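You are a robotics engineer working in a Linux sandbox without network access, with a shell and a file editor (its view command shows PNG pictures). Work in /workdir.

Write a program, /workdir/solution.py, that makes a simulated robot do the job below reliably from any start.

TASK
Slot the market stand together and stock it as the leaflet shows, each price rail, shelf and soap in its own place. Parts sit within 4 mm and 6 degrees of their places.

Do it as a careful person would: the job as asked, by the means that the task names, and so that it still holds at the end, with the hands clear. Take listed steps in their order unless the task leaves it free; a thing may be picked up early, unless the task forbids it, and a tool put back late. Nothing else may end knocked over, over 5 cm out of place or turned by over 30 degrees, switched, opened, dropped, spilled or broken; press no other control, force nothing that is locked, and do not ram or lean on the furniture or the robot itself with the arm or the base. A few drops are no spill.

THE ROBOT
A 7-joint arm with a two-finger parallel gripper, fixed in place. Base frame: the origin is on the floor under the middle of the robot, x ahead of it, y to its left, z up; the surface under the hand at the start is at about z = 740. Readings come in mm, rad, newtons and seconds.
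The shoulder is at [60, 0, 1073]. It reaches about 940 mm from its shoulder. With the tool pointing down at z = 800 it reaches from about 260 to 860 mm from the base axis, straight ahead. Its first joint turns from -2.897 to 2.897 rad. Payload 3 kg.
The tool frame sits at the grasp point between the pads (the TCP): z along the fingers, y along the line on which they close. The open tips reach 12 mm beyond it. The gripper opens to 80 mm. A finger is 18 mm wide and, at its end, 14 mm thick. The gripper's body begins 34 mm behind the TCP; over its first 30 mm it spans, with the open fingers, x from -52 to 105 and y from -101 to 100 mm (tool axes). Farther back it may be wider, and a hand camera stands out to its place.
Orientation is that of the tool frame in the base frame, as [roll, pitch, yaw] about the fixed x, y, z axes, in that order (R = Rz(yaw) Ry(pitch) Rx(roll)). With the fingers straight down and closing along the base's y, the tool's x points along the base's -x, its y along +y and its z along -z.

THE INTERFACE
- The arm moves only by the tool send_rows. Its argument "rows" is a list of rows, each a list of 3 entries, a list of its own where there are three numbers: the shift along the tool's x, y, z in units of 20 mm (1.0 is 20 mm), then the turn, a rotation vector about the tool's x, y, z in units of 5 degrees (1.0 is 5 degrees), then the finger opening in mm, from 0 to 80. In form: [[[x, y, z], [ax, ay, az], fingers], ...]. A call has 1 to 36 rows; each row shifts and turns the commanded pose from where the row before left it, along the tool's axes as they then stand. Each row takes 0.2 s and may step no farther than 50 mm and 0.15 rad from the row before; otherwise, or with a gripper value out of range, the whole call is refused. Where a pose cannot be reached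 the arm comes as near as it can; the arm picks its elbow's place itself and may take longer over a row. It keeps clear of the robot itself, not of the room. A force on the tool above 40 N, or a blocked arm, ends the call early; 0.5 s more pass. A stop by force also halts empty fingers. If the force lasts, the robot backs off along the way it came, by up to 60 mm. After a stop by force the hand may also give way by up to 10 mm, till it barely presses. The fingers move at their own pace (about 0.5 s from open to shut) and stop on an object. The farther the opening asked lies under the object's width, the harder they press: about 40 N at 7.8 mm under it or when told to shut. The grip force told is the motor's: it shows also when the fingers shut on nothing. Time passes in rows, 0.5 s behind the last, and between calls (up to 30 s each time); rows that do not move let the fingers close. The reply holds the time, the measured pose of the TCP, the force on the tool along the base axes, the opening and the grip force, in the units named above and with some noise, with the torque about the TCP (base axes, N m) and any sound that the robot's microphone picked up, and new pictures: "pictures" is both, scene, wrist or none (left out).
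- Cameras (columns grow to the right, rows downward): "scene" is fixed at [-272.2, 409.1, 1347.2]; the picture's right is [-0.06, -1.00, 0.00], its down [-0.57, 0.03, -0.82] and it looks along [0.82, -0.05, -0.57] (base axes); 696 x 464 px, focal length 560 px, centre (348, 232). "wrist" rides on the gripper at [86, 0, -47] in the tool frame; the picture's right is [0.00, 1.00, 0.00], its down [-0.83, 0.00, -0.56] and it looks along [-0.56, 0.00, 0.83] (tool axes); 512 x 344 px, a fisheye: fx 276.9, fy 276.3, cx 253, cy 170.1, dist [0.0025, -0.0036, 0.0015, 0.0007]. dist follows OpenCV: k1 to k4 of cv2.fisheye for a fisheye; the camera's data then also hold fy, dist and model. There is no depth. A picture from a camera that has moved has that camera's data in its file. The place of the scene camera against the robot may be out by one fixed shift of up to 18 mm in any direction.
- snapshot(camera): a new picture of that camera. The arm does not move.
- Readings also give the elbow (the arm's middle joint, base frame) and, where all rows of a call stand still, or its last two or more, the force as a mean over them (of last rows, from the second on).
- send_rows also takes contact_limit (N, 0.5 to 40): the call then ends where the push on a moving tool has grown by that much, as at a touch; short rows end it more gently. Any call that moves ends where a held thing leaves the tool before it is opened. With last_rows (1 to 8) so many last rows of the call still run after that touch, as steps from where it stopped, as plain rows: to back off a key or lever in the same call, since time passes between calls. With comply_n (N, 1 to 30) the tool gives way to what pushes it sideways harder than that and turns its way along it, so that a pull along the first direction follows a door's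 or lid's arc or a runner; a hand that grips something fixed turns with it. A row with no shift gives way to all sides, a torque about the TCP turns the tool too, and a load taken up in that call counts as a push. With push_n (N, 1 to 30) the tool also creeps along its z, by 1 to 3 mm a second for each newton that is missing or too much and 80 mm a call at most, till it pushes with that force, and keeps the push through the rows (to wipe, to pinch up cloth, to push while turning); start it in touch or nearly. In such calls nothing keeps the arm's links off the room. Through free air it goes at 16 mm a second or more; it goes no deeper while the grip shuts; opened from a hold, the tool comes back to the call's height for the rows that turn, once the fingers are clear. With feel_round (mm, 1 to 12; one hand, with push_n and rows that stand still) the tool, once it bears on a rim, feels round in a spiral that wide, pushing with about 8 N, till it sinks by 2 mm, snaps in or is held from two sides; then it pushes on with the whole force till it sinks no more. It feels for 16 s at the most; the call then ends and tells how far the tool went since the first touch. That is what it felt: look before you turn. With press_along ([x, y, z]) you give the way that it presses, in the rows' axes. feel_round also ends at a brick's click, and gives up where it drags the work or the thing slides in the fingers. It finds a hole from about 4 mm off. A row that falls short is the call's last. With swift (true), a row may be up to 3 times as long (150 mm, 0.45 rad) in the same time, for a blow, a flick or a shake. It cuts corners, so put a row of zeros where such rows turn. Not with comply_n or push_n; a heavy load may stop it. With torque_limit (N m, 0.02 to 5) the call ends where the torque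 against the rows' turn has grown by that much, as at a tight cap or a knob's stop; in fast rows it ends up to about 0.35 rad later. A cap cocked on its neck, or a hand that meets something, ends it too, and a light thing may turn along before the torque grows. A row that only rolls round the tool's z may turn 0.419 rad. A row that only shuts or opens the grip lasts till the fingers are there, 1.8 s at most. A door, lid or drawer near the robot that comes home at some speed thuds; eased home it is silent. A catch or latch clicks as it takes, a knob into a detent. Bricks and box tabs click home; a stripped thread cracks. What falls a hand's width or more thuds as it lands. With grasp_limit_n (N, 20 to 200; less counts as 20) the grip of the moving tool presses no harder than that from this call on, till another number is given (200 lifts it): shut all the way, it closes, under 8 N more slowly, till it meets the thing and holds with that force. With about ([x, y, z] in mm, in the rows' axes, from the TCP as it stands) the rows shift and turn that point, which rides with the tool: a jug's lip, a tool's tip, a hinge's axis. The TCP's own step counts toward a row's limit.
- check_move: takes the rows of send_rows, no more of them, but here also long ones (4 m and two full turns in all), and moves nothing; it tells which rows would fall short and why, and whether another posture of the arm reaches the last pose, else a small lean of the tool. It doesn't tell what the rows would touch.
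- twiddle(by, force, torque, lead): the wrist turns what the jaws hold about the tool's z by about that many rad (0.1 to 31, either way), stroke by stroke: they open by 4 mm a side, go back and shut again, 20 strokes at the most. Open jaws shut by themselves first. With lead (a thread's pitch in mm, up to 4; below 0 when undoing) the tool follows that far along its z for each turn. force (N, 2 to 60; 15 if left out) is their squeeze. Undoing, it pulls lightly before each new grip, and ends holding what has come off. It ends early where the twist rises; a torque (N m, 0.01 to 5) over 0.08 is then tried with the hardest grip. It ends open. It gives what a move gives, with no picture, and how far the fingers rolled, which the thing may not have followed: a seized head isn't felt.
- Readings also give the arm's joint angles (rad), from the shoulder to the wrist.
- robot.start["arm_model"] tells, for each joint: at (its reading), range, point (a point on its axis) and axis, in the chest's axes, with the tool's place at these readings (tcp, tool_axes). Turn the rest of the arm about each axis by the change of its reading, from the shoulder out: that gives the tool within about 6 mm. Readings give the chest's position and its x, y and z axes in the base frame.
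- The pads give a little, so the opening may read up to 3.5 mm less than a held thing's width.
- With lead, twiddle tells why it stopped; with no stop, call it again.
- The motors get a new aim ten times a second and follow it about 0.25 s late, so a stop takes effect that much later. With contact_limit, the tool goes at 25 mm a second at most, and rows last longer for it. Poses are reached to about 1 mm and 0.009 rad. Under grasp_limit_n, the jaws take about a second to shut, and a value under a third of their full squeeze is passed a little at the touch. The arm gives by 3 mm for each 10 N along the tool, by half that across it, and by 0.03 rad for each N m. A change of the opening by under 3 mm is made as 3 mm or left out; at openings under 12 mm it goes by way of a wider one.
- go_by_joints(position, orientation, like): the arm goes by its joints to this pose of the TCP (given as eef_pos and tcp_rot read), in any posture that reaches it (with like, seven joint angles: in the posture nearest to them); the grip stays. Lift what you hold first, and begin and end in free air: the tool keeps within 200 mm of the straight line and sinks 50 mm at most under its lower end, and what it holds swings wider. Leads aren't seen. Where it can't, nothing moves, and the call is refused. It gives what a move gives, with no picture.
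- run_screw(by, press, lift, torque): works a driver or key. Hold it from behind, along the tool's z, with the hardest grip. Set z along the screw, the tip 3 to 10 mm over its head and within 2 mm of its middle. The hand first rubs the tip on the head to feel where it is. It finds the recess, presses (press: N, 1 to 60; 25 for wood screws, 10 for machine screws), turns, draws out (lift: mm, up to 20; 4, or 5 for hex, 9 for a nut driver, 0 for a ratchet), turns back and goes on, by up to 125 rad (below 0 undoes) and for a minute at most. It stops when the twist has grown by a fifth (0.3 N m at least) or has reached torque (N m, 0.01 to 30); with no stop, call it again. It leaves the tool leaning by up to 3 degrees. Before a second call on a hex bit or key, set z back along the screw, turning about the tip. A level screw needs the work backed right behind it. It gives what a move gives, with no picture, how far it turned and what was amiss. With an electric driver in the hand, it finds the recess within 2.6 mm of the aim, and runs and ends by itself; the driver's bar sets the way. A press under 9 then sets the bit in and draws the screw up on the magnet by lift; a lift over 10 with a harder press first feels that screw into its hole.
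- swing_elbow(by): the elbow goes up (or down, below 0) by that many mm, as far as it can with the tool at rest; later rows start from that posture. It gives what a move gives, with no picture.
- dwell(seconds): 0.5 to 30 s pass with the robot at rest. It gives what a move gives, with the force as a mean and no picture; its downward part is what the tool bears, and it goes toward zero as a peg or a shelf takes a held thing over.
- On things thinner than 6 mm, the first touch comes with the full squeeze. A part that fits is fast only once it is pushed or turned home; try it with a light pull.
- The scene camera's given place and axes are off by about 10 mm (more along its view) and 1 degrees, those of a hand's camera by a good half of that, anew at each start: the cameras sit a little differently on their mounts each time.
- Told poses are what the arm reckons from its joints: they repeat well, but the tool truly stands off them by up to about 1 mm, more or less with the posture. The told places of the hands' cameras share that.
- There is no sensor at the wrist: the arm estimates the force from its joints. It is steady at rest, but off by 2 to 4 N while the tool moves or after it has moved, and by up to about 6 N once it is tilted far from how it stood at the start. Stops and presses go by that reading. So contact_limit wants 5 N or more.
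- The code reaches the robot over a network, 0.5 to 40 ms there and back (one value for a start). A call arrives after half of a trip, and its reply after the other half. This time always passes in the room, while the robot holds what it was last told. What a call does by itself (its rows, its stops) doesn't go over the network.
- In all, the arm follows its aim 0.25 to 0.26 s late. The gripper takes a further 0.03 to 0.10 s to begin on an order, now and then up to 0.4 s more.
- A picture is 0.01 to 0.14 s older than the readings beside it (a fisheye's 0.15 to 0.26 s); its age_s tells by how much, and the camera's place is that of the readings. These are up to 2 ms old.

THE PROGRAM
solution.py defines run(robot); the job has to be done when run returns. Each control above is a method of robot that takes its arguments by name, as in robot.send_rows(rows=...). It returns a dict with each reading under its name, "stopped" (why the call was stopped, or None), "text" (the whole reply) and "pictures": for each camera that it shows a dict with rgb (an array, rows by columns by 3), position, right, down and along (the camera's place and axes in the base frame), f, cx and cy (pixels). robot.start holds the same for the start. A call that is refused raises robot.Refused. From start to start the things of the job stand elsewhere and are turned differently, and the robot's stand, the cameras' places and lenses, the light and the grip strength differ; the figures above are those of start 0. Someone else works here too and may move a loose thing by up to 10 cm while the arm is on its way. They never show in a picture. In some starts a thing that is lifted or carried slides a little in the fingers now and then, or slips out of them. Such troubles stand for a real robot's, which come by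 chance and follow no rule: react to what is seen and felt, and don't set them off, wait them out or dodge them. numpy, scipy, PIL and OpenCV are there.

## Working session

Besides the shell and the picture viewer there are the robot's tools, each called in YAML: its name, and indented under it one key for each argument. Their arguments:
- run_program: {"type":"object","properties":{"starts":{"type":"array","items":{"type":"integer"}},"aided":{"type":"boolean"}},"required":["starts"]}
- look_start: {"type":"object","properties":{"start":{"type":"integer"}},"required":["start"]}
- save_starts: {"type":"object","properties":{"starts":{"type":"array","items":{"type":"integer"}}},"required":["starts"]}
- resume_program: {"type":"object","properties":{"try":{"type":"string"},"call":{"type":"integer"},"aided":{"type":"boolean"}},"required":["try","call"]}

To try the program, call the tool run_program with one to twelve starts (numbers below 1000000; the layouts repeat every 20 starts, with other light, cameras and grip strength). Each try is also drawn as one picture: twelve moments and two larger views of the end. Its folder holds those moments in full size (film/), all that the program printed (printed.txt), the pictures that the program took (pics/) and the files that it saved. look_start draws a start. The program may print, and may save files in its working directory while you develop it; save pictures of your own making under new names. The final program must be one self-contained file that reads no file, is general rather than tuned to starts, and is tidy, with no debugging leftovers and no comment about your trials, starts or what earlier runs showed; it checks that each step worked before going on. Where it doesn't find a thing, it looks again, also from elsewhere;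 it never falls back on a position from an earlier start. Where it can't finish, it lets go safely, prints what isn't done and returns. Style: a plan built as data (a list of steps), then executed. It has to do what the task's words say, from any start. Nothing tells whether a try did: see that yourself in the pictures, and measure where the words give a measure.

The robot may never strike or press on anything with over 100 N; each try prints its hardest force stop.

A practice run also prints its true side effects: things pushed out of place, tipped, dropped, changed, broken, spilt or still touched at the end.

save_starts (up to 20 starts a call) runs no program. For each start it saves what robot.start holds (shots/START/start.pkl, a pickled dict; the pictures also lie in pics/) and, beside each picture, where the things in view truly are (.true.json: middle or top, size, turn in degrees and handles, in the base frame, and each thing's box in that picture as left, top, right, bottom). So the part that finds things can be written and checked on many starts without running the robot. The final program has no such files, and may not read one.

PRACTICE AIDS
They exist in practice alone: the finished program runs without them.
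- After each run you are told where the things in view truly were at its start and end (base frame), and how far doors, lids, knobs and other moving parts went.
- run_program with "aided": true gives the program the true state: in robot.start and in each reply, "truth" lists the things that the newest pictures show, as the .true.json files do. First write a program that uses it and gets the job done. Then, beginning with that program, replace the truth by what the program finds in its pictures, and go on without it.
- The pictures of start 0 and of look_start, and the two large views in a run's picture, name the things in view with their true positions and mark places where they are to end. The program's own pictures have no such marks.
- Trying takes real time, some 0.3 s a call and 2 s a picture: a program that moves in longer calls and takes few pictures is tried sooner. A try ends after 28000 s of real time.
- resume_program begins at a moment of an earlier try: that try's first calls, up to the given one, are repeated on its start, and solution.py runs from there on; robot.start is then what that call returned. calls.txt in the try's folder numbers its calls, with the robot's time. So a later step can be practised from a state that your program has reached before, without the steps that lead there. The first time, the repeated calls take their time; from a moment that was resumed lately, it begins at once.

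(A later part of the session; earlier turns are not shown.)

```bash
cd /workdir; cat src/h_hand.py
```

```text
# ---------------------------------------------------------------- measuring, taking and putting

NUDGES = (0, 0, 4, -4)
SEATED = spread_of(1, 1, 1, 0.7, 0.7, 0.7)


def in_place(thing, T):
    """Whether the pose T is, with some margin, as good as the thing's own."""
    off = untwist(inv(thing.T) @ T) * [1, 1, 1, 1, 1, not thing.shape.round]
    return np.linalg.norm(off[:3]) < 3.2 and np.linalg.norm(off[3:]) < np.radians(4.5)


class Handler(Bench):
    """Takes parts and puts them down, by eye and by feel."""

    def stand(self):
        return [thing for thing in self.besides() if thing.seat is not None]

    def loose(self, families=LOOSE):
        return [thing for thing in self.besides() if thing.family in families and thing.seat is None]

    def fit_stand(self, views, parts, sigma, span=np.zeros(6), T=None):
        shape = joined([(part.shape, part.seat) for part in parts])
        T = self.base.T if T is None else T
        others = [Thing(t.kind, t.shape, t.T if t.seat is None else T @ t.seat) for t in self.besides(*parts)]
        if self.held:
            others += [Thing("held", self.held.shape, view.tool @ self.hold) for view in views]
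        return fit_widely(views, shape, T, sigma, span, others)

    def move_stand(self, T):
        for part in self.stand():
            part.T = T @ part.seat

    def measure_stand(self, views):
        """Note where the stand is now; False if it has been moved."""
        known = self.base.T
        fit = self.fit_stand(views, self.stand(), RESTING * [0.6, 0.6, 1, 1, 1, 0.3])
        if fit.share < 0.75 or not fit.good:
            fit = self.find_stand()
        self.move_stand(upright(fit.T, self.table))
        return gap(known, fit.T) < 8 and turn_between(known, fit.T) < 3

    def find_stand(self):
        """Look for the stand from farther off."""
        shape = joined([(part.shape, part.seat) for part in self.stand()])
        known, near, views = self.base.T, self.base.T[:2, 3], []
        for turns in ((-30, 30), (0, 70)):
            views += [self.look_at(self.base.middle, turn, 65, 400) for turn in turns]
            found = search(views, shape, pose(z=self.table), near - 135, near + 135, self.on_table, 3)
            best = best_of(self.fit_stand(views, self.stand(), RESTING, ASTRAY, turned_like(T, known))
                           for T in (known, *(T for _, T in found)))
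            if best.good and best.share > 0.68:
                return best
        raise Trouble("the stand can't be made out")

    def measure(self, thing, views, span=ASTRAY):
        """Note where a thing at rest is now; False if the views don't show it there."""
        fit = fit_widely(views, thing.shape, thing.T, RESTING if thing.level else LEANING, span, self.besides(thing))
        if fit.good and fit.share > 0.63:
            thing.T = fit.T
            return True
        return False

    def measure_hold(self, view):
        """Note how the held part sits between the fingers, where it may have slid or swung."""
        sigma = spread_of(1.5, 0.3, 1.5, 1.0 if self.held.family == "shelf" else 0.2, 1.5, 0.2)
        hand = Thing("hand", hand_shape(round(view.opening)), np.eye(4))
        views = [view.from_tool(), self.scene().from_tool()]

        def swung(angle):
            return fit_widely(views, self.held.shape, pose(pitch=angle) @ self.hold, sigma,
                              spread_of(12, 0, 12, 0, 10, 0), [hand], np.eye(4))

        fit = swung(0)
        if not fit.good:
            fit = best_of(swung(angle) for angle in range(-90, 91, 18))
            fit.share -= 0.15
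        if fit.good:
            self.hold = fit.T

    def fit_freely(self, thing, views, near, far, starts=()):
        """The best fit of a thing that may lie anyhow, most likely within `far` of a point; else a guess or None."""
        shape, others = thing.shape, self.besides(thing)
        sigma, solid = spread_of(5, 5, 5, *[300 / shape.radius] * 3), [t for t in others if t.family != "rack"]
        faded = [unexplained(view, others, self.floor_in(view)) for view in views]

        def borne_out(T):
            blot = pose(*apply(T, shape.middle)[:2], shape.lowest(T))
            looks = [(shape, T), (SHAPES["blot"], blot)] if thing.kind == "tin" else [(shape, T)]
            return any(support(faded, look, at[None]) > 0.3 for look, at in looks)

        def possible(fit):
            return (fit.count and clearance(shape, fit.T, solid) > -3.5 and overlap(shape, fit.T, solid) < 0.2
                    and shape.lowest(fit.T) > self.table - 6 and self.room(shape, fit.T, thing) < 15
                    and borne_out(fit.T))

        starts = [*starts, *self.guesses(thing, faded, near - far, near + far)]
        fits = [fit_edges(views, shape, T, sigma, others) for start in starts for T in flips(shape, start)]
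        fits = [fit_widely(views, shape, right_end_up(views, shape, fit.T), sigma, 2 * sigma, others)
                for fit in sorted(filter(possible, fits), key=lambda fit: -fit.merit)[:3]]
        fits = [fit for fit in fits if fit.good and possible(fit)]
        return best_of(fits) if fits else Fit(starts[0], 0.0, 0, -np.inf) if starts else None

    def guesses(self, thing, faded, *box):
        """Poses that a lost thing may have: lying anyhow, or level within a box."""
        shape, rests = thing.shape, [(thing.shape, self.rest(thing.kind))]
        found = search_freely(faded, shape, self.table, self.on_table)
        if thing.family == "shelf":
            rests = [(side, side.laid(pose(roll=roll), self.table + z))
                     for side, roll in ((shape, 0), (shape.under, 180)) for z in (0, 14, 26, 42, 64, 100)]
        if thing.kind == "tin":
            blots = search(faded, SHAPES["blot"], pose(z=self.table), *box, lambda at: self.on_table(at, 5), 3)
            turns = [np.eye(4), *(pose(yaw=yaw, roll=90) for yaw in range(0, 180, 20))]
            found += [T @ shape.laid(turn, 0) for score, T in blots if score > 0.4 for turn in turns]
        return found + [T for side, rest in rests for _, T in search(faded, side, rest, *box, self.on_table, 3)]

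    def find_again(self, thing):
        """Look for a thing that may lie anyhow, round where it was last known and then all over the table."""
        bearing, last = bearing_of(self.base.middle), np.r_[thing.middle[:2], self.table + 20]
        nearby = (self.look_at(last, turn, 65, 400) for turn in (-50, 0, 50))
        all_over = (self.look_down(radius, bearing + turn) for turn in (35, 5, -25) for radius in (400, 720))
        for looks, near, far in ((nearby, last, 200), (all_over, self.base.middle, 600)):
            fit = self.fit_freely(thing, list(looks), near[:2], far)
            if fit:
                thing.T = fit.T
                views = [self.look_at(thing.middle, turn, 58, 170 + thing.shape.radius) for turn in (65, 0, -65)]
                fit = self.fit_freely(thing, views, thing.T[:2, 3], 60, [thing.T])
                if fit.share > 0.65 and fit.count > 70:
                    return self.note_pose(thing, views, fit)
        thing.T, thing.level = pose(*last[:2]), False     # on the floor, for all that is known
        raise Trouble(f"the {thing.kind} is nowhere to be seen")

    def note_pose(self, thing, views, fit):
        """Note a thing's pose: squarely at rest if the views bear that out, else as fitted; and its neighbours'."""
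        heights = {0.0, 20.0, REST_HEIGHT.get(thing.family, 0.0) * right_way_up(fit.T)}
        square = best_of(fit_edges(views, thing.shape, squared(thing.shape, fit.T, self.table + height), RESTING,
                                   self.besides(thing)) for height in heights)
        thing.level = bool(square.merit > fit.merit - 0.15 * abs(fit.merit) - 5)
        thing.T, self.close_views = square.T if thing.level else fit.T, {thing: views}
        for other in self.loose(ENTRY):
            if other is not thing and clearance(other.shape, other.T, [thing]) < 20:
                self.measure(other, views)

    def take(self, thing, move):
        """Look at a thing from just before it, grip it and lift it."""
        grip, thing.T, self.aim = move.grip, move.start, move.start @ move.grip.T
        self.straighten_arm()
        views, self.close_views = self.close_views.get(thing, []), {}
        if not views and not thing.level:
            views = [self.look_at(thing.middle, turn, 55, 250) for turn in (-40, 40)]
        for span, places in ((ASTRAY, ((85, 0), (32, 50), (32, 25))), (0 * ASTRAY, ((32, 0), (20, 25)))):
            hovers = [nearest_reached(raised(backed(thing.T @ grip.T, back), up)) for back, up in places]
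            self.travel(max(hovers, key=lambda tool: min(self.hand_room(tool), 6)))
            if span.any():
                self.arm.grip(grip.opening)
            views.append(self.picture())
            if not self.measure(thing, views, span):
                self.find_again(thing)
                raise Trouble(f"the {thing.kind} isn't where it was")
        seen = thing.T @ grip.T
        goal = raised(seen, max(0.0, self.table + 0.5 - hand_shape(round(grip.opening)).lowest(seen)))
        if self.arm_room(goal, grip.opening, thing, floor=-3.0) < grip.least - 2:
            raise Trouble(f"the {thing.kind} has been moved")
        self.arm.line(backed(goal, 22))
        if not self.arm.feel(goal, 3.0) and gap(self.arm.tool, goal) > 2.5:
            raise Trouble(f"the fingers met something on their way to the {thing.kind}")
        self.arm.settle(goal)
        if not -5 < self.arm.grip(0, 25 if thing.family in GOODS else 200) - grip.width < 4:
            self.arm.grip(grip.opening)
            self.arm.back_off(20)
            raise Trouble(f"the fingers missed the {thing.kind}")
        if thing.level and self.in_slot(thing.shape, thing.T):
            self.slots.append(upright(thing.T, self.table + RACK_FLOOR) @ pose(yaw=90 * (thing.kind == "panel")))
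        slide = (inv(seen) @ self.arm.tool)[:3, 3] * [1, 0, 1]
        self.held, self.hold, self.grasp = thing, inv(grip.T @ pose(*slide)), grip
        self.arm.least_opening = grip.width / 2
        if not self.arm.rise(30, 6.0):
            raise Trouble(f"the {thing.kind} didn't come up")

    def in_slot(self, shape, T):
        return abs(shape.lowest(T) - self.table - RACK_FLOOR) < 2

    def lower(self, goal, entry):
        """Feel the held part down to the pose `goal`, from `entry` above it; True once it is there."""
        tool = goal @ inv(self.hold)
        if gap(self.arm.tool, tool) > entry + 20:
            self.travel(raised(tool, entry + 8))
        if self.arm.settle(raised(tool, entry + 2)):
            self.arm.feel(raised(tool, -4), 1.5)
            if self.arm.tool[2, 3] - tool[2, 3] > 1.8:
                self.arm.feel_round()
            if self.arm.tool[2, 3] - tool[2, 3] < max(2.8, min(entry / 3, 6.0)):
                return True
        self.arm.rise(max(8.0, tool[2, 3] + entry + 8 - self.arm.tool[2, 3]), 6.0)
        return False

    def hover(self, goal, height):
        """Bring the held part that high over the pose `goal`, and measure its hold there."""
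        self.aim = goal @ inv(self.hold)
        if reach_margin(self.aim) < -12 or self.arm_room(self.aim, self.grasp.width, floor=-3.0) < -2:
            raise Trouble(f"the {self.held.kind} has shifted in the fingers")
        tool = nearest_reached(raised(self.aim, height))
        if gap(self.arm.tool, tool) > 60 or turn_between(self.arm.tool, tool) > 30:
            self.travel(tool)
        elif not self.arm.feel(tool, 5.0, 12.0):
            self.arm.rise(10)
        view = self.picture()
        self.measure_hold(view)
        return view

    def let_go(self):
        self.arm.rise(0.7)
        thing, self.held = self.held, None
        thing.T = self.arm.tool @ self.hold
        self.arm.grip(self.grasp.opening)
        self.arm.back_off(20)
        self.arm.rise(25)

    def insert(self, step, seat):
        """Bring the held part over its seat, measure both, and feel it home."""
        entry = ENTRY[self.held.family]
        guides = [part for part in self.stand() if part.kind in step.guides]
        for height, nudge in [(50, None), *((8, nudge) for nudge in NUDGES)]:
            view = self.hover(self.base.T @ seat, entry + height)
            if not self.measure_stand([view]):
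                raise Trouble("the stand has been moved")
            if nudge is not None:
                fit = self.fit_stand([view], guides, spread_of(1, 1, 0.3, 0.1, 0.1, 0.3))
                if self.lower((fit.T if fit.good else self.base.T) @ pose(nudge) @ seat, entry):
                    return self.let_go()
        raise Trouble(f"the {step.kind} doesn't go in")

    def set_down(self, spot):
        """Stand the held part on something level, or in a slot."""
        thing, slotted = self.held, self.in_slot(self.held.shape, spot)
        entry, across = 18.0 if slotted else 4.0, np.eye(3)[np.argmin(thing.shape.high - thing.shape.low)]
        self.hover(spot, entry + 45)
        for nudge in NUDGES:
            self.hover(spot, entry + 8)
            if self.lower(spot @ pose(*nudge * across), entry):
                self.let_go()
                thing.T = squared(thing.shape, thing.T, thing.shape.lowest(spot))
                thing.level = bool(right_way_up(spot) or not slotted)
                return
        raise Trouble(f"the {thing.kind} can't be set down there")

    def sits(self, thing, views):
        """Whether a part shows in its seat, in these views or further ones; if not, note where it shows."""
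        for turn in (None, -45, 50):
            if turn is not None:
                views = [*views[-2:], self.look_at(thing.middle, turn, 50, 230)]
            fit = fit_edges(views, thing.shape, thing.T, SEATED, self.besides(thing), (3, 2, 2, 2))
            if fit.good and fit.share > 0.7 and in_place(thing, fit.T):
                return True
        fit = fit_widely(views, thing.shape, thing.T, 4 * SEATED, 8 * SEATED, self.besides(thing))
        if fit.good and in_place(thing, fit.T):
            return True
        thing.T, thing.seat, thing.level = fit.T, None, False
        if not fit.good or fit.share < 0.7:
            with suppress(Trouble):
                self.find_again(thing)
        return False

    def drag(self, thing, tip, opening, distance):
        """Hook the fingers in at `tip`, a pose on the thing, and draw it that far toward the robot."""
        pull = -distance * tip[:3, 1]
        grip = Grip(np.eye(4), 0, opening, least=-1.0)
        cost, goal = min(((hand_cost(self, T, grip, 0), T) for T in hook_poses(tip)), key=lambda way: way[0])
        if cost == np.inf:
            raise Trouble(f"the {thing.kind} is out of reach")
        self.arm.grip(opening)
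        self.travel(raised(goal, 25))
        self.arm.settle(raised(goal, 18))
        if not self.arm.feel(goal, 1.0, 6.0):
            self.arm.rise(1.2)
        self.arm.feel(shifted(self.arm.tool, pull), 3.0, 25.0)
        self.arm.line(shifted(self.arm.tool, 3 * tip[:3, 1] + 35 * UP), 8.0)
```

```bash
cd /workdir; cat src/i_job.py src/g_grips.py
```

```text
# ---------------------------------------------------------------- doing the job


# The ways in which a part can rest on the bare table, besides the right way up.
LYING = {"panel": (pose(pitch=90), pose(pitch=-90)), "shelf": (pose(roll=180),),
         "soap": (pose(roll=90), pose(pitch=90))}
SEAT_SPARE = -1.3                     # at a seat, whose surroundings are well known, the hand needs less room


def tip_for(thing, T):
    """How many degrees short of the pose T a fallen part may be let go, to settle or topple by itself."""
    if right_way_up(thing.T):
        return 0.0
    return 70.0 * right_way_up(T) if thing.family == "shelf" else 15.0 * (thing.family in GOODS)


class Builder(Handler):
    """Carries out the plan, and makes way where a part can't go to its seat as things stand."""

    def __init__(self, robot):
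        super().__init__(robot)
        self.plan = []

    def to_do(self):
        return [step for step in self.plan if step.thing is None]

    def in_its_turn(self, thing):
        """The bench as it will be when a thing's step has come, and the place of the thing's seat then."""
        earlier = list(itertools.takewhile(lambda step: step.kind != thing.kind, self.to_do()))
        bench, gone = copy.copy(self), {step.kind for step in earlier}
        bench.things = [other for other in self.things if other.seat is not None or other.kind not in gone]
        bench.things += [step.part_on(self.base.T) for step in earlier]
        seat = self.base.T @ self.to_do()[len(earlier)].seat
        return bench, Place(bench, thing, seat, *bench.loose(ENTRY), spare=SEAT_SPARE)

    def needed_space(self, thing):
        """The stand's parts that are still to come, and the hand where it will take and put them."""
        space = []
        for step in self.to_do():
            part = step.part_on(self.base.T)
            if part.family not in LOOSE:
                alike = [t for t in (part, *self.loose(ENTRY)) if t.kind == step.kind and t is not thing]
                space += [part, *(Thing("hand", hand_shape(30), other.T @ turn @ grip.T) for other in alike
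                                  for grip in usual_grips(step.kind) for turn in turns_of(step.kind))]
        return space

    def table_spots(self, thing, rest, others):
        """Poses on the bare table for a thing that lies like `rest`, the near and roomy ones first."""
        shape, turn = thing.shape, 360 if thing.shape.round and right_way_up(rest) else 20
        points = np.vstack([apply(other.T, other.shape.skin) for other in others])
        foot = apply(rest, lattice(shape.low, shape.high, 25))
        taken = cKDTree(points[points[:, 2] < foot[:, 2].max() + 10, :2])
        spots = np.array([(*point, yaw) for point in lattice(SHOULDER[:2] - 900, SHOULDER[:2] + 900, 15)
                          if self.on_table(point, 25) for yaw in range(0, 360, turn)])
        feet = apply_each(turned_to(np.eye(4), spots), np.unique(foot * [1, 1, 0], axis=0))[..., :2]
        room = taken.query(feet, distance_upper_bound=50)[0].min(1).clip(max=50) * self.on_table(feet, 15).all(1)
        awkward = (abs(np.linalg.norm(spots[:, :2] - SHOULDER[:2], axis=1) - 560) - 130).clip(min=0)
        cost = 0.5 * np.linalg.norm(spots[:, :2] - thing.middle[:2], axis=1) - 8 * room + 3 * awkward
        cost += 200 * ~self.on_table(spots[:, :2], 70)
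        spots, chosen = spots[room > 14][np.argsort(cost[room > 14])], []
        while len(spots) and len(chosen) < 60:
            chosen.append(turned_to(rest, spots[:1])[0])
            near = np.linalg.norm(spots[:, :2] - spots[0, :2], axis=1) < 50
            spots = spots[~near | (abs(wrap(spots[:, 2] - spots[0, 2])) > 30)]
        return chosen

    def free_spots(self, thing, avoid=()):
        """Poses in which a thing can be left: on a rack, in a slot or on the table."""
        shape, others, spots = thing.shape, [*self.besides(thing), *avoid], []
        if thing.family == "sign":
            spots += [self.panel_rack.T @ pose(0, y, 20, 90) for y in (0, -30, 30, -55, 55)]
        if thing.family == "shelf":
            racks = [rack for rack in self.things if rack.kind == "rack" and rack is not self.panel_rack]
            inner_first = sorted(racks, key=lambda rack: -sum(gap(rack.T, other.T) < 40 for other in racks))
            spots += [rack.T @ shape.laid(pose(roll=roll), rack.shape.high[2] + 1)
                      for roll in (0, 180) for rack in inner_first]
        if thing.family == "panel":
            spots += [slot @ pose(yaw=turn) for slot in self.slots for turn in (90, -90)]
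        if thing.family in ("rail", "sign"):
            spots += [slot @ pose(x) @ shape.laid(pose(pitch=turn), 0)
                      for slot in self.slots for x in (0, -50, 50) for turn in (90, -90)]
        spots = [T for T in spots if clearance(shape, T, [other for other in others if other.family != "rack"]) > 14]
        for turn in (*[np.eye(4)] * (thing.family != "panel"), *LYING.get(thing.family, [pose(roll=90)])):
            spots += self.table_spots(thing, shape.laid(turn, self.table), others)
        return spots

    def shift(self, thing, grips, keep_clear=()):
        """Move a thing toward a spot from which it can go to its seat in its turn; False if there is no way."""
        start, (later, seat) = Place(self, thing, thing.T), self.in_its_turn(thing)
        if not start.allows(grips):
            return False
        for avoid in ([*keep_clear, *self.needed_space(thing)], keep_clear):
            spots = [Place(self, thing, T, spare=1.5, tip=tip_for(thing, T)) for T in self.free_spots(thing, avoid)]
            move = route(start, spots, grips,
                         lambda T: link(Place(later, thing, T, spare=2.0), seat, usual_grips(thing.kind)))
            if move:
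                self.take(thing, move)
                self.set_down(move.end)
                if move.end[2, :3] @ move.rest[2, :3] < 0.8:
                    thing.T = move.rest
                    self.find_again(thing)
                return True
        return False

    def set_aside(self, thing, keep_clear=()):
        return any(self.shift(thing, grips(thing.kind), keep_clear) for grips in (usual_grips, all_grips))

    def look_at_far_goods(self):
        """Measure more closely the goods that the survey saw only from afar."""
        for thing in self.loose(GOODS):
            if not reachable(thing.kind, toward_robot(thing.T, 1), 20):
                with suppress(Trouble):
                    self.find_again(thing)

    def fetch_stranded(self):
        """Fetch one of the goods that the stand would cut off; False if none needs it or can be had yet."""
        for thing in self.loose(GOODS):
            later = self.in_its_turn(thing)[0]
            if not Place(later, thing, thing.T, *later.loose(GOODS), spare=2.0).allows(usual_grips(thing.kind)):
                if self.set_aside(thing):
                    return True
        return False

    def clear_way(self, thing, goal, grips):
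        """Set aside a thing that keeps the hand from another or from its seat; False if none can be."""
        for families in (LOOSE, ENTRY):
            loose = [other for other in self.loose(families) if other is not thing]
            start, end = Place(self, thing, thing.T, *loose), Place(self, thing, goal, *loose, spare=SEAT_SPARE)
            move = link(start, end, grips) or link(start, start, grips)
            if move:
                tools = [backed(T @ move.grip.T, by) for T in (move.start, move.end) for by in (0, 20)]
                arm = [Thing("hand", hand_shape(round(move.grip.opening)), tool) for tool in tools]
                arm += [Thing("arm", FOREARM_SHAPE, forearm_pose(tool)) for tool in tools]
                room = {other: clearance(other.shape, other.T, arm) for other in loose}
                return any(self.set_aside(other, arm) for other in sorted(room, key=room.get) if room[other] < 6)
        return False

    def draw_shelf_nearer(self, shelf):
        """Slide a shelf along its bars until the hand can reach down on it."""
        if not self.measure(shelf, [self.look_at(shelf.middle)]):
            self.find_again(shelf)
        T, others = toward_robot(shelf.T), [thing for thing in self.besides(shelf) if thing.family != "rack"]
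        distance = 5
        while (not reachable(shelf.kind, T @ pose(y=-distance), 14)
               and clearance(shelf.shape, T @ pose(y=-distance - 5), others) > 5 and distance < 110):
            distance += 5
        pocket = min(POCKETS[shelf.kind.split()[0]], key=abs)
        self.drag(shelf, T @ pose(pocket, -3, POCKET_FLOOR + 1.1), 0, distance + 6)
        shelf.T = T @ pose(y=-distance)

    def place_base(self):
        """Choose the stand's front, and draw the base nearer if a seat is out of reach."""
        def pull_needed(T):
            along = toward_robot(T)[:3, 1]
            return next((d for d in range(0, 70, 5) if all(
                reachable(step.kind, shifted(T, -d * along) @ step.seat, 10) for step in self.plan)), 70)

        def cost(T):
            aside = abs(wrap(yaw_of(T) + 90 - bearing_of(T[:3, 3])))
            parts = [step.part_on(T) for step in self.plan]
            blocked = sum(not Place(self, part, part.T, *self.loose(), spare=SEAT_SPARE).allows(usual_grips(part.kind))
                          for part in parts)
            return aside / 5 + pull_needed(T) + 5 * blocked + 500 * (aside > 115)

        self.move_stand(min((self.base.T @ pose(yaw=turn) for turn in (0, 180)), key=cost))
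        distance = pull_needed(self.base.T)
        if distance:
            T = toward_robot(self.base.T)
            after = Thing("base", self.base.shape, shifted(self.base.T, -distance * T[:3, 1]))
            for thing in self.loose():
                if clearance(thing.shape, thing.T, [after]) < 8:
                    self.set_aside(thing, [after])
            self.measure_stand([self.look_at(self.base.middle)])
            T = toward_robot(self.base.T)
            depth = apply(inv(T) @ self.base.T, self.base.shape.skin)[:, 1].max()
            self.drag(self.base, T @ pose(0, depth + 13, 9), 80, distance + 7)
            self.move_stand(shifted(self.base.T, -distance * T[:3, 1]))
            self.measure_stand([self.look_at(self.base.middle)])

    def put_in(self, step, thing, move):
        seat = inv(self.base.T) @ move.end
        self.take(thing, move)
        self.insert(step, seat)
        step.thing, thing.seat, thing.T = thing, seat, self.base.T @ seat
        self.check([step], [self.look_at(thing.middle, 25, 55, 260)])

    def attempt(self, step):
        """Put a step's part in its seat, or do the next thing that this needs."""
        if step.kind in self.missing:
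            self.find_kit([])
        if len(self.stand()) == 1:
            self.place_base()
        if step.kind.split()[-1] not in GOODS and self.fetch_stranded():
            return
        part = step.part_on(self.base.T)
        in_seat = [thing for thing in self.loose(ENTRY) if clearance(part.shape, part.T, [thing]) < 1]
        if any(self.set_aside(thing, [part]) for thing in in_seat if thing.kind != step.kind):
            return
        things = [thing for thing in in_seat or self.loose(ENTRY) if thing.kind == step.kind]
        seats = {thing: Place(self, thing, part.T, spare=SEAT_SPARE) for thing in things}
        for grips in (usual_grips(step.kind), all_grips(step.kind)):
            moves = {thing: link(Place(self, thing, thing.T), seats[thing], grips) for thing in things}
            for thing in sorted(filter(moves.get, things), key=lambda thing: moves[thing].cost):
                return self.put_in(step, thing, moves[thing])
            for thing in things:
                flat = thing.family == "shelf" and thing.level and right_way_up(thing.T)
                if flat and not reachable(thing.kind, toward_robot(thing.T), 4):
                    return self.draw_shelf_nearer(thing)
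                seat_free = seats[thing].allows(usual_grips(step.kind))
                if seat_free and self.shift(thing, grips) or self.clear_way(thing, part.T, grips):
                    return
        for thing in things:
            self.find_again(thing)
        raise Trouble(f"the {step.kind} can't be reached" if things else f"no {step.kind} is to be seen")

    def check(self, steps, views):
        """Take back the steps whose parts the views don't show in their seats."""
        self.measure_stand(views)
        for step in steps:
            if not self.sits(step.thing, views):
                print(f"The {step.kind} doesn't sit right.")
                step.thing = None

    def put_back(self):
        """Leave the held part where it came from, or else wherever its hold allows."""
        thing, grip = self.held, Grip(inv(self.hold), self.grasp.width, self.grasp.opening, least=0.5)
        for T in [thing.T] * thing.level + self.free_spots(thing):
            cost, spot = Place(self, thing, T).way(grip)
            if cost < np.inf:
                return self.set_down(spot)
        self.lay_down()
        self.find_again(thing)

    def lay_down(self):
        """Lower the held part until it meets something, and let go."""
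        height = self.held.shape.lowest(self.arm.tool @ self.hold) - self.table
        self.arm.feel(raised(self.arm.tool, -height - 5), 4.0, 6.0)
        self.let_go()

    def recover(self):
        """Get the hand free after trouble, and see where its part has gone."""
        thing = self.held
        if thing and self.arm.empty:
            self.held, thing.T = None, self.arm.tool @ self.hold
            self.arm.grip(self.grasp.opening)
            self.arm.rise(40)
            return self.find_again(thing)
        if self.aim is not None:
            self.shunned.append(self.aim)
        self.arm.rise(20, 6.0)
        if thing:
            self.put_back()

    def carry_out(self):
        """Do the first step that isn't done, until all are and a last look confirms it."""
        troubled, tries = False, {step: 0 for step in self.plan}
        while troubled or self.to_do():
            step = next(iter(self.to_do()), self.plan[-1])
            tries[step] += 1
            if tries[step] > 20:
                raise Trouble(f"the {step.kind} can't be put in place")
            try:
                if troubled:
                    self.recover()
                else:
                    self.attempt(step)
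                troubled, self.aim = False, None
                if not self.to_do():
                    middle = self.base.middle + 90 * UP
                    self.check(self.plan, [self.look_at(middle, turn, 55, 330) for turn in (-25, 25)])
            except Trouble as trouble:
                print(f"{step.kind}: {trouble}")
                troubled = True

    def withdraw(self):
        """Set down what is still held, and take the hand clear."""
        if self.held and not self.arm.empty:
            self.lay_down()
        self.held, self.arm.least_opening = None, -np.inf
        self.arm.rise(60)
        self.travel(from_polar(450, to_polar(self.arm.tool)[1], TABLE + 380, 0, 0, 0))


def run(robot):
    builder = Builder(robot)
    try:
        builder.plan = make_plan(*builder.read_leaflet(builder.survey()))
        builder.look_at_far_goods()
        builder.carry_out()
    except Exception as trouble:
        print(f"Giving up: {trouble}")
    with suppress(Trouble):
        builder.withdraw()
    undone = [f"{step.kind} ({step.place})" for step in builder.to_do()]
    if builder.plan and not undone:
        print("The stand is built and stocked.")
    else:
        print("Not done:", ", ".join(undone) or "the whole stand")
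# ---------------------------------------------------------------- the plan and the grips

# How far above its seat a part is clear of it.
ENTRY = {"panel": 15.0, "rail": 34.0, "sign": 36.0, "shelf": 8.0, "candle": 4.0, "soap": 4.0, "tin": 4.0}
GOODS = ("candle", "soap", "tin")
LOOSE = (*GOODS, "sign")              # what can stand on the bare table
MOST_LEAN = 69.5                      # of the hand, in degrees from straight down
SHALLOW = 6.0                         # the cost of a shallow grip
IN_POCKET = POCKET_FLOOR + FINGER_TIP + 1.2


@dataclass(eq=False)
class Step:
    kind: str
    place: str
    seat: np.ndarray                  # in the base's frame
    guides: tuple                     # the parts that form the seat
    thing: Thing = None               # the part that has been put there

    def part_on(self, base):
        """Its part as it will sit on a base at that pose."""
        return Thing(self.kind, SHAPES[self.kind], base @ self.seat, self.seat)


def make_plan(wares, soaps):
    """The leaflet's steps, for the wares from the lowest tier up and the soaps from left to right."""
    tiers = {ware: (name, pose(0, y, GROOVE_FLOOR + z))
             for ware, name, y, z in zip(wares, ("lowest", "middle", "top"), RISERS, TREADS)}
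    plan = [Step("panel", f"{side} groove", pose(x, 0, GROOVE_FLOOR), ("base",))
            for side, x in (("left", -GROOVE_X), ("right", GROOVE_X))]
    plan += [Step(f"{ware} rail", f"{name} slots", tier @ pose(0, SLOT_AT, -RAIL_HEIGHT), ("panel",))
             for ware, (name, tier) in tiers.items()]
    plan += [Step(f"{ware} shelf", f"{name} tabs", tier @ pose(0, TAB_AT), ("panel", f"{ware} rail"))
             for ware, (name, tier) in tiers.items()]
    plan += [Step("sign", "posts", pose(0, POST_SLOT_Y, GROOVE_FLOOR + POST_SLOT_FLOOR - SIGN_NOTCH), ("panel",))]
    goods = {"candle": ["candle"] * 2, "soap": [f"{colour} soap" for colour in soaps], "tin": ["tin"] * 3}
    for ware, kinds in goods.items():
        name, tier = tiers[ware]
        plan += [Step(kind, f"pocket {i + 1} of the {name} shelf", tier @ pose(x, TAB_AT, POCKET_FLOOR),
                      (f"{ware} shelf",)) for i, (kind, x) in enumerate(zip(kinds, POCKETS[ware]))]
    return plan


@dataclass(eq=False)
class Grip:
    T: np.ndarray                     # the tool's pose in the part's frame
    width: float
    opening: float                    # before the grip and after it
    cost: float = 0.0
    least: float = 2.5                # the room that the hand needs


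@cache
def usual_grips(kind):
    """Grips from above on a part that is the right way up; the deeper ones hold it better if it slides."""
    family, (width, _, height) = kind.split()[-1], SHAPES[kind].high - SHAPES[kind].low
    if family == "panel":
        grips = [Grip(hand_pose((0, y + TAB_AT, z - 3), 90, lean), 6, 26, (131 - z) / 20 + lean / 20)
                 for y, z in zip(RISERS, TREADS) for lean in (20, 28, 35, 42)]
    elif family == "rail":
        grips = [Grip(hand_pose((x, 0, z), heading), 6, opening, cost)
                 for x, heading in ((-37, 0), (37, 180)) for z, opening, cost in ((24, 14, 0), (29, 18, SHALLOW))]
    elif family == "sign":
        grips = [Grip(hand_pose((side * x, 0, z - depth), 90 + 90 * side, lean), 6, 18, lean / 10 + cost)
                 for side in (-1, 1) for x, z, lean in ((37, 71, 0), (44, 72, 20), (50, 72, 35))
                 for depth, cost in ((14, 0), (0, SHALLOW))]
    elif kind == "candle shelf":
        grips = [Grip(hand_pose((x, 0, FINGER_TIP + 2), heading), 50, 62) for x, heading in ((-37, 0), (37, 180))]
    elif family == "shelf":
        y, wall, opening = (-20.9, 8.3, 20) if kind == "tin shelf" else (-18.0, 14.1, 22)
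        return [Grip(hand_pose((0, y, IN_POCKET), heading), wall, opening) for heading in (0, 180)]
    else:
        heights = [(20.5, 0)] if family == "tin" else [(height - 16, 0), (height - 6, SHALLOW)]
        grips = [Grip(hand_pose((0, 0, z), 90, lean), width, width + 8, abs(lean - 15) / 10 + cost)
                 for lean in (0, 8, 15, 22) for z, cost in heights]
        if family == "soap":
            grips += [Grip(hand_pose((0, 0, z), 0, lean), 20, 30, 2 + cost) for lean in (0, 15) for z, cost in heights]
    part = [Thing(kind, SHAPES[kind], np.eye(4))]
    return [grip for grip in grips if clearance(hand_shape(max(26, round(grip.width) + 20)), grip.T, part) > 6]


# Where else a part can be pinched: the point, the axis along which the fingers close, the width and the opening.
PINCHES = {
    "panel": [((0, 78, 158), 1, 24, 44), *(((0, y, z), 0, 6, 26) for y, z in ((-13, 85), (39, 125), (78, 165)))],
    "rail": [*(((x, 0, 17), 2, 34, 48) for x in (0, 50)), *(((x, 0, 27), 1, 6, 20) for x in (0, 50, 100))],
    "sign": [((87, 0, 37), 2, 73, 80), *(((x, 0, z), 1, 6, 20) for x, z in ((0, 72), (60, 68), (100, 58)))],
    "shelf": [*(((x, 0, 4.5), 1, 50, 64) for x in (0, 45, 85, 102)), *(((x, 14, 4.5), 2, 8, 30) for x in (30, 85))],
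    "soap": [((0, 0, z), axis, width, width + 10) for z in (18, 32) for axis, width in ((0, 40), (1, 20))],
    "candle": [((0, 0, z), 1, 40, 50) for z in (18, 32)],
    "tin": [((0, 0, z), 1, 36, 46) for z in (12, 20)],
}


@cache
def all_grips(kind):
    """Also the pinches, from each side on which the part may lie and at any lean."""
    shape, grips = SHAPES[kind], list(usual_grips(kind))
    part = [Thing(kind, shape, np.eye(4))]
    for (point, axis, width, opening), side in itertools.product(PINCHES[kind.split()[-1]], QUARTER_TURNS):
        for lean in (-52.5, -45, -30, -15, 0, 15, 22.5, 30, 45) if side[axis, 1] else ():
            tips = apply(hand_pose((0, 0, 0), 0, lean), [(-9, 0, FINGER_TIP), (9, 0, FINGER_TIP)])
            frame = shifted(side, point)
            T = frame @ hand_pose((0, 0, max(0.0, shape.lowest(inv(frame)) + 0.8 - tips[:, 2].min())), 0, lean)
            if shape.round or all(clearance(hand_shape(wide), T, part) > least
                                  for wide, least in ((opening, -1), (100, 2.5))):
                lever = np.linalg.norm(point - shape.middle)
                grips.append(Grip(T, width, opening, 8 + abs(lean) / 15 + lever / 20, -0.5))
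    if kind == "candle shelf":
        grips += [Grip(hand_pose((x, -22.7, IN_POCKET), heading), 4.5, 14, 12) for x, heading in ((-42, 0), (42, 180))]
    return grips


@cache
def turns_of(kind):
    """The turns about its own upright that leave a part looking the same."""
    step = 15 if SHAPES[kind].round else 360 if kind == "panel" else 180
    return [pose(yaw=turn) for turn in range(0, 360, step)]


def hand_cost(bench, tool, grip, spare, *but):
    """How awkward it is to have a grip with the tool at that pose; infinite if it can't be had."""
    if lean_of(tool) > MOST_LEAN:
        return np.inf
    reach = min(reach_margin(near) for near in (tool, raised(tool, 35), backed(tool, 32)))
    if reach < 0:
        return np.inf
    cost = 15 / (reach + 4) + 20 * max(0.0, tool[2, 2] + 0.7)
    cost += 6 * sum(gap(tool, bad) < 12 and turn_between(tool, bad) < 10 for bad in bench.shunned)
    for near in (tool, raised(tool, 6), backed(tool, 20), raised(backed(tool, 20), 25), raised(tool, 40)):
        room = bench.arm_room(near, grip.opening, *but, floor=-3.0)
        if room < grip.least + spare:
            return np.inf
        cost += 8 / (max(room, 0) + 1)
    return cost if bench.arm_room(tool, grip.width, *but, floor=-3.0) > -1 else np.inf


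def tipped(shape, T, grip, angle):
    """The pose T tipped onto one of its lower edges, so that the hand leans less."""
    ahead, points = unit((T @ grip.T)[:3, 2] * [1, 1, 0]), apply(T, shape.skin)
    turn = twist(np.r_[0, 0, 0, np.radians(angle) * np.cross(UP, ahead)])
    turned = turned_about(points[(points @ (ahead - UP)).argmax()], turn) @ T
    return raised(turned, shape.lowest(T) - shape.lowest(turned))


class Place:
    """A pose that a thing has or may be given, and what each grip costs there.

    With `tip`, the thing may also be let go that many degrees short of the pose, to settle into it.
    """

    def __init__(self, bench, thing, T, *ignored, spare=0.0, tip=0.0):
        self.T, self.shape, self.tip = T, thing.shape, tip
        self.poses = [T @ turn for turn in turns_of(thing.kind)]
        self.cost = lambda grip, T: hand_cost(bench, T @ grip.T, grip, spare, thing, *ignored)
        self.way = cache(self.best_way)

    def best_way(self, grip):
        """The least cost, and the one of the thing's like poses that has it."""
        ways = [(self.cost(grip, T), T) for T in self.poses]
        for T in self.poses if self.tip else ():
            if 0 < lean_of(T @ grip.T) - self.tip < MOST_LEAN:
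                T = tipped(self.shape, T, grip, self.tip)
                ways.append((self.cost(grip, T) + self.tip / 4, T))
        return min(ways, key=lambda way: way[0])

    def allows(self, grips):
        return any(self.cost(grip, T) < np.inf for grip in grips for T in self.poses)


@dataclass
class Move:
    cost: float
    grip: Grip
    start: np.ndarray                 # the part's poses: when gripped, when let go and when it has settled
    end: np.ndarray
    rest: np.ndarray


def link(start, end, grips):
    """The best move from one place to another; None if there is none."""
    moves = [Move(grip.cost + start.way(grip)[0] + end.way(grip)[0], grip, start.way(grip)[1], end.way(grip)[1], end.T)
             for grip in grips if start.way(grip)[0] < np.inf]
    return min((move for move in moves if move.cost < np.inf), key=lambda move: move.cost, default=None)


def route(start, spots, grips, leads_on):
    """The first of the fewest moves, from spot to spot, that end on one which leads on; None if there are none."""
    reached = [(start, None)]
    for _ in range(3):
        sources, reached, left = reached, [], []
        for spot in spots:
            first = next((first or move for source, first in sources
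                          for move in [link(source, spot, grips)] if move), None)
            if first is None:
                left.append(spot)
            elif leads_on(spot.T):
                return first
            elif sum(np.allclose(other.T[2], spot.T[2], atol=0.1) for other, _ in reached) < 6:
                reached.append((spot, first))
        spots = left
    return None


def reachable(kind, T, margin):
    return any(min(reach_margin(T @ grip.T), reach_margin(raised(T @ grip.T, 35))) > margin
               for grip in usual_grips(kind))


def hook_poses(tip):
    """Tool poses that lean toward the robot, with the fingers' lowest edge at the origin of `tip`."""
    poses = [hand_pose((0, 0, 0), heading, lean) for heading, lean in ((-90, -20), (-90, -30), (-90, -40), (90, 15))]
    return [tip @ shifted(T, -min(apply(T, [(-9, 0, FINGER_TIP), (9, 0, FINGER_TIP)]), key=lambda p: p[2]))
            for T in poses]
```

```bash
cd /workdir; cat dev/t62.py; cat dev/t60.py; cat dev/dry.py; grep -n "def fit_widely" -A32 src/*.py | cut -d- -f3-
```

```text
from state import *
import re
ims=[]
def held(run,n,show=True):
    G=Log(run); f,shape,views,others=G.fit(n); tool=G.view(f['views'][0]).tool; down=unit(-tool[2,:3]*[1,0,1]); best=[]
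    for s in (0,8,16,24):
        fit=fit_widely(views,shape,shifted(f['T0'],s*down),f['sigma'],f['span'],others,np.eye(4)); best.append(fit)
        print(run,n,s,f'{fit.share:.2f} n {fit.count} m {fit.merit:.0f}',desc(fit.T@inv(f['T0'])).round(1))
    if show: ims.append(overlay(views[0],[(shape,best_of(best).T,others)],sc=1))
if __name__=='__main__':
    for a in sys.argv[1:]: held(a.split(':')[0],int(a.split(':')[1]))
    mont(ims,'/workdir/v/show.png',4,1)
"""offline lost-thing search with the state at the time: t60.py [run:fit ...]"""
from state import *
import time
ims=[]
def at_fit(G,n):
    b=rebuild(G); f=G.L['fits'][n]
    b.things=[Thing(k,SHAPES[k] if k in SHAPES else block(*(bx[0,1]-bx[0,0])),T) for k,T,bx in f['others']]; b.base=b.things[0]
    th=Thing(f['name'],SHAPES[f['name']],f['T']); b.things.append(th)
    return b,th,[G.view(i) for i in f['views']],f
def test(run,n):
    G=Log(run); b,th,views,f=at_fit(G,n); t0=time.time()
    near=views[1].on_level(np.array([256.,172]),b.table+20)[:2]
    fit=b.fit_freely(th,views,near,200 if len(views)==3 else 600); t1=time.time()
    print(run,n,th.kind,f['views'],'old',desc(f['T']).round(),end=' ')
    if fit:
        sup=support([unexplained(v,b.besides(th),b.floor_in(v)) for v in views],th.shape,fit.T[None])[0]
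        print('new',desc(fit.T).round(),f'{fit.share:.2f}',fit.count,f'sup {sup:.2f}',end=' ')
        v=max(views,key=lambda v:len(visible_edges(v,th.shape.shown_in(v,fit.T),fit.T,b.besides(th))[0]))
        ims.append(overlay(v,[(th.shape.shown_in(v,fit.T),fit.T,b.besides(th))],sc=1))
    print(f' {t1-t0:.1f}s',flush=True)
SHELF='021_start59:58 021_start59:64 021_start59:72 021_start64:59 021_start64:79 021_start64:96 021_start64:105 017_start49:47 017_start53:55 017_start57:56 015_start47:58 014_start44:54 014_start46:47 015_start51:56'
if __name__=='__main__':
    for a in sys.argv[1:] or SHELF.split(): test(a.split(':')[0],int(a.split(':')[1]))
    mont(ims,'/workdir/v/show.png',min(4,len(ims)),1)
"""Dry run of the planner on the surveyed state of logged runs: python dry.py RUN..."""
from state import *
import time
def dry(b,verbose=False):
    log=[]
    def take(thing,move):
        thing.T=move.start
        if thing.level and b.in_slot(thing.shape,thing.T): b.slots.append(upright(thing.T,b.table+RACK_FLOOR)@pose(yaw=90*(thing.kind=='panel')))
        b._t=thing; b._m=move
    def tag(m): 
        lean=np.degrees(np.arccos(-(m.start@m.grip.T)[2,2])); return f"{b._t.kind}({m.cost:.0f},L{lean:.0f},r{np.linalg.norm(m.start[:2,3]-SHOULDER[:2]):.0f})"
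    def set_down(spot):
        b._t.T=b._m.rest; b._t.level=spot[2,2]>.99 or not b.in_slot(b._t.shape,spot); log.append('ASIDE '+tag(b._m)+str(desc(spot).round()))
    def insert(step,seat):
        log.append(b._t.kind[:1]+b._t.family[:2]+str(int(b._m.grip.T[2,3]))+("" if b._m.cost<28 and b._m.grip.least>0 else tag(b._m)))
    b.take=take; b.set_down=set_down; b.insert=insert; b.check=lambda *a:None; b.look_at=lambda *a:None
    b.measure=lambda *a:True; b.measure_stand=lambda *a:True; b.find_kit=lambda *a:None
    b.drag=lambda t,tip,o,d:log.append(f'DRAG {t.kind} {d}')
    for i in range(40):
        if not b.to_do(): break
        try: b.attempt(b.to_do()[0])
        except Trouble as e: log.append(f'FAIL {e}'); break
    return log
if __name__=='__main__':
  for run in sys.argv[1:]:
    G=Log(run); b=rebuild(G,'survey'); b.missing=[]; t0=time.time()
    log=dry(b); print(run,f'{time.time()-t0:.0f}s left',len(b.to_do()),' | '.join(log),flush=True)
src/c_camera.py:227:def fit_widely(views, shape, T, sigma, span, others=(), about=None):
    """Like fit_edges, where the pose T may also be out by as much as `span`."""
    about = pivot_of(shape, T) if about is None else about
    best = best_of(fit_edges(views, shape, T, sigma, others, reaches, about) for reaches in (REACHES, (2, 2, 2)))
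    random = np.random.default_rng(0)
    for _ in range(3 * span.any()):
        steps = random.uniform(-1, 1, (2000, 6)) * (random.random((2000, 6)) < 0.6) * (span > 0)
        start = best.T if best.share > 0.4 else T
        poses = about @ twist(steps * span) @ inv(about) @ start
        scores = sum(edge_strength(view, shape, start, others, poses) for view in views)
        fits, tried = [], np.zeros(6)
        for _ in range(4):
            scores[abs(steps - tried).max(1) < 0.2] = -1
            tried = steps[scores.argmax()]
            fits.append(fit_edges(views, shape, poses[scores.argmax()], sigma, others, about=about))
        better = best_of(fits)
        if better.merit > best.merit + 4:
            best = better
        elif best.good:
            break
    return best


def align(view, things, middle):
    """Correct a camera's mount so that its picture agrees with the things round `middle`."""
    edges = [edges_at(visible_edges(view, thing.shape, thing.T, [t for t in things if t is not thing])[0], thing.T)
             for thing in things if thing.shape.paint]
    everything = Shape(np.zeros((2, 3)), np.vstack(edges))
    fit = fit_widely([view], everything, np.eye(4), spread_of(15, 15, 15, 1, 1, 1), spread_of(50, 50, 0, 0, 0, 2),
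                     about=pose(*middle))
    if fit.good:
        view.mount[:] = untwist(inv(view.told) @ inv(fit.T) @ view.T)
```

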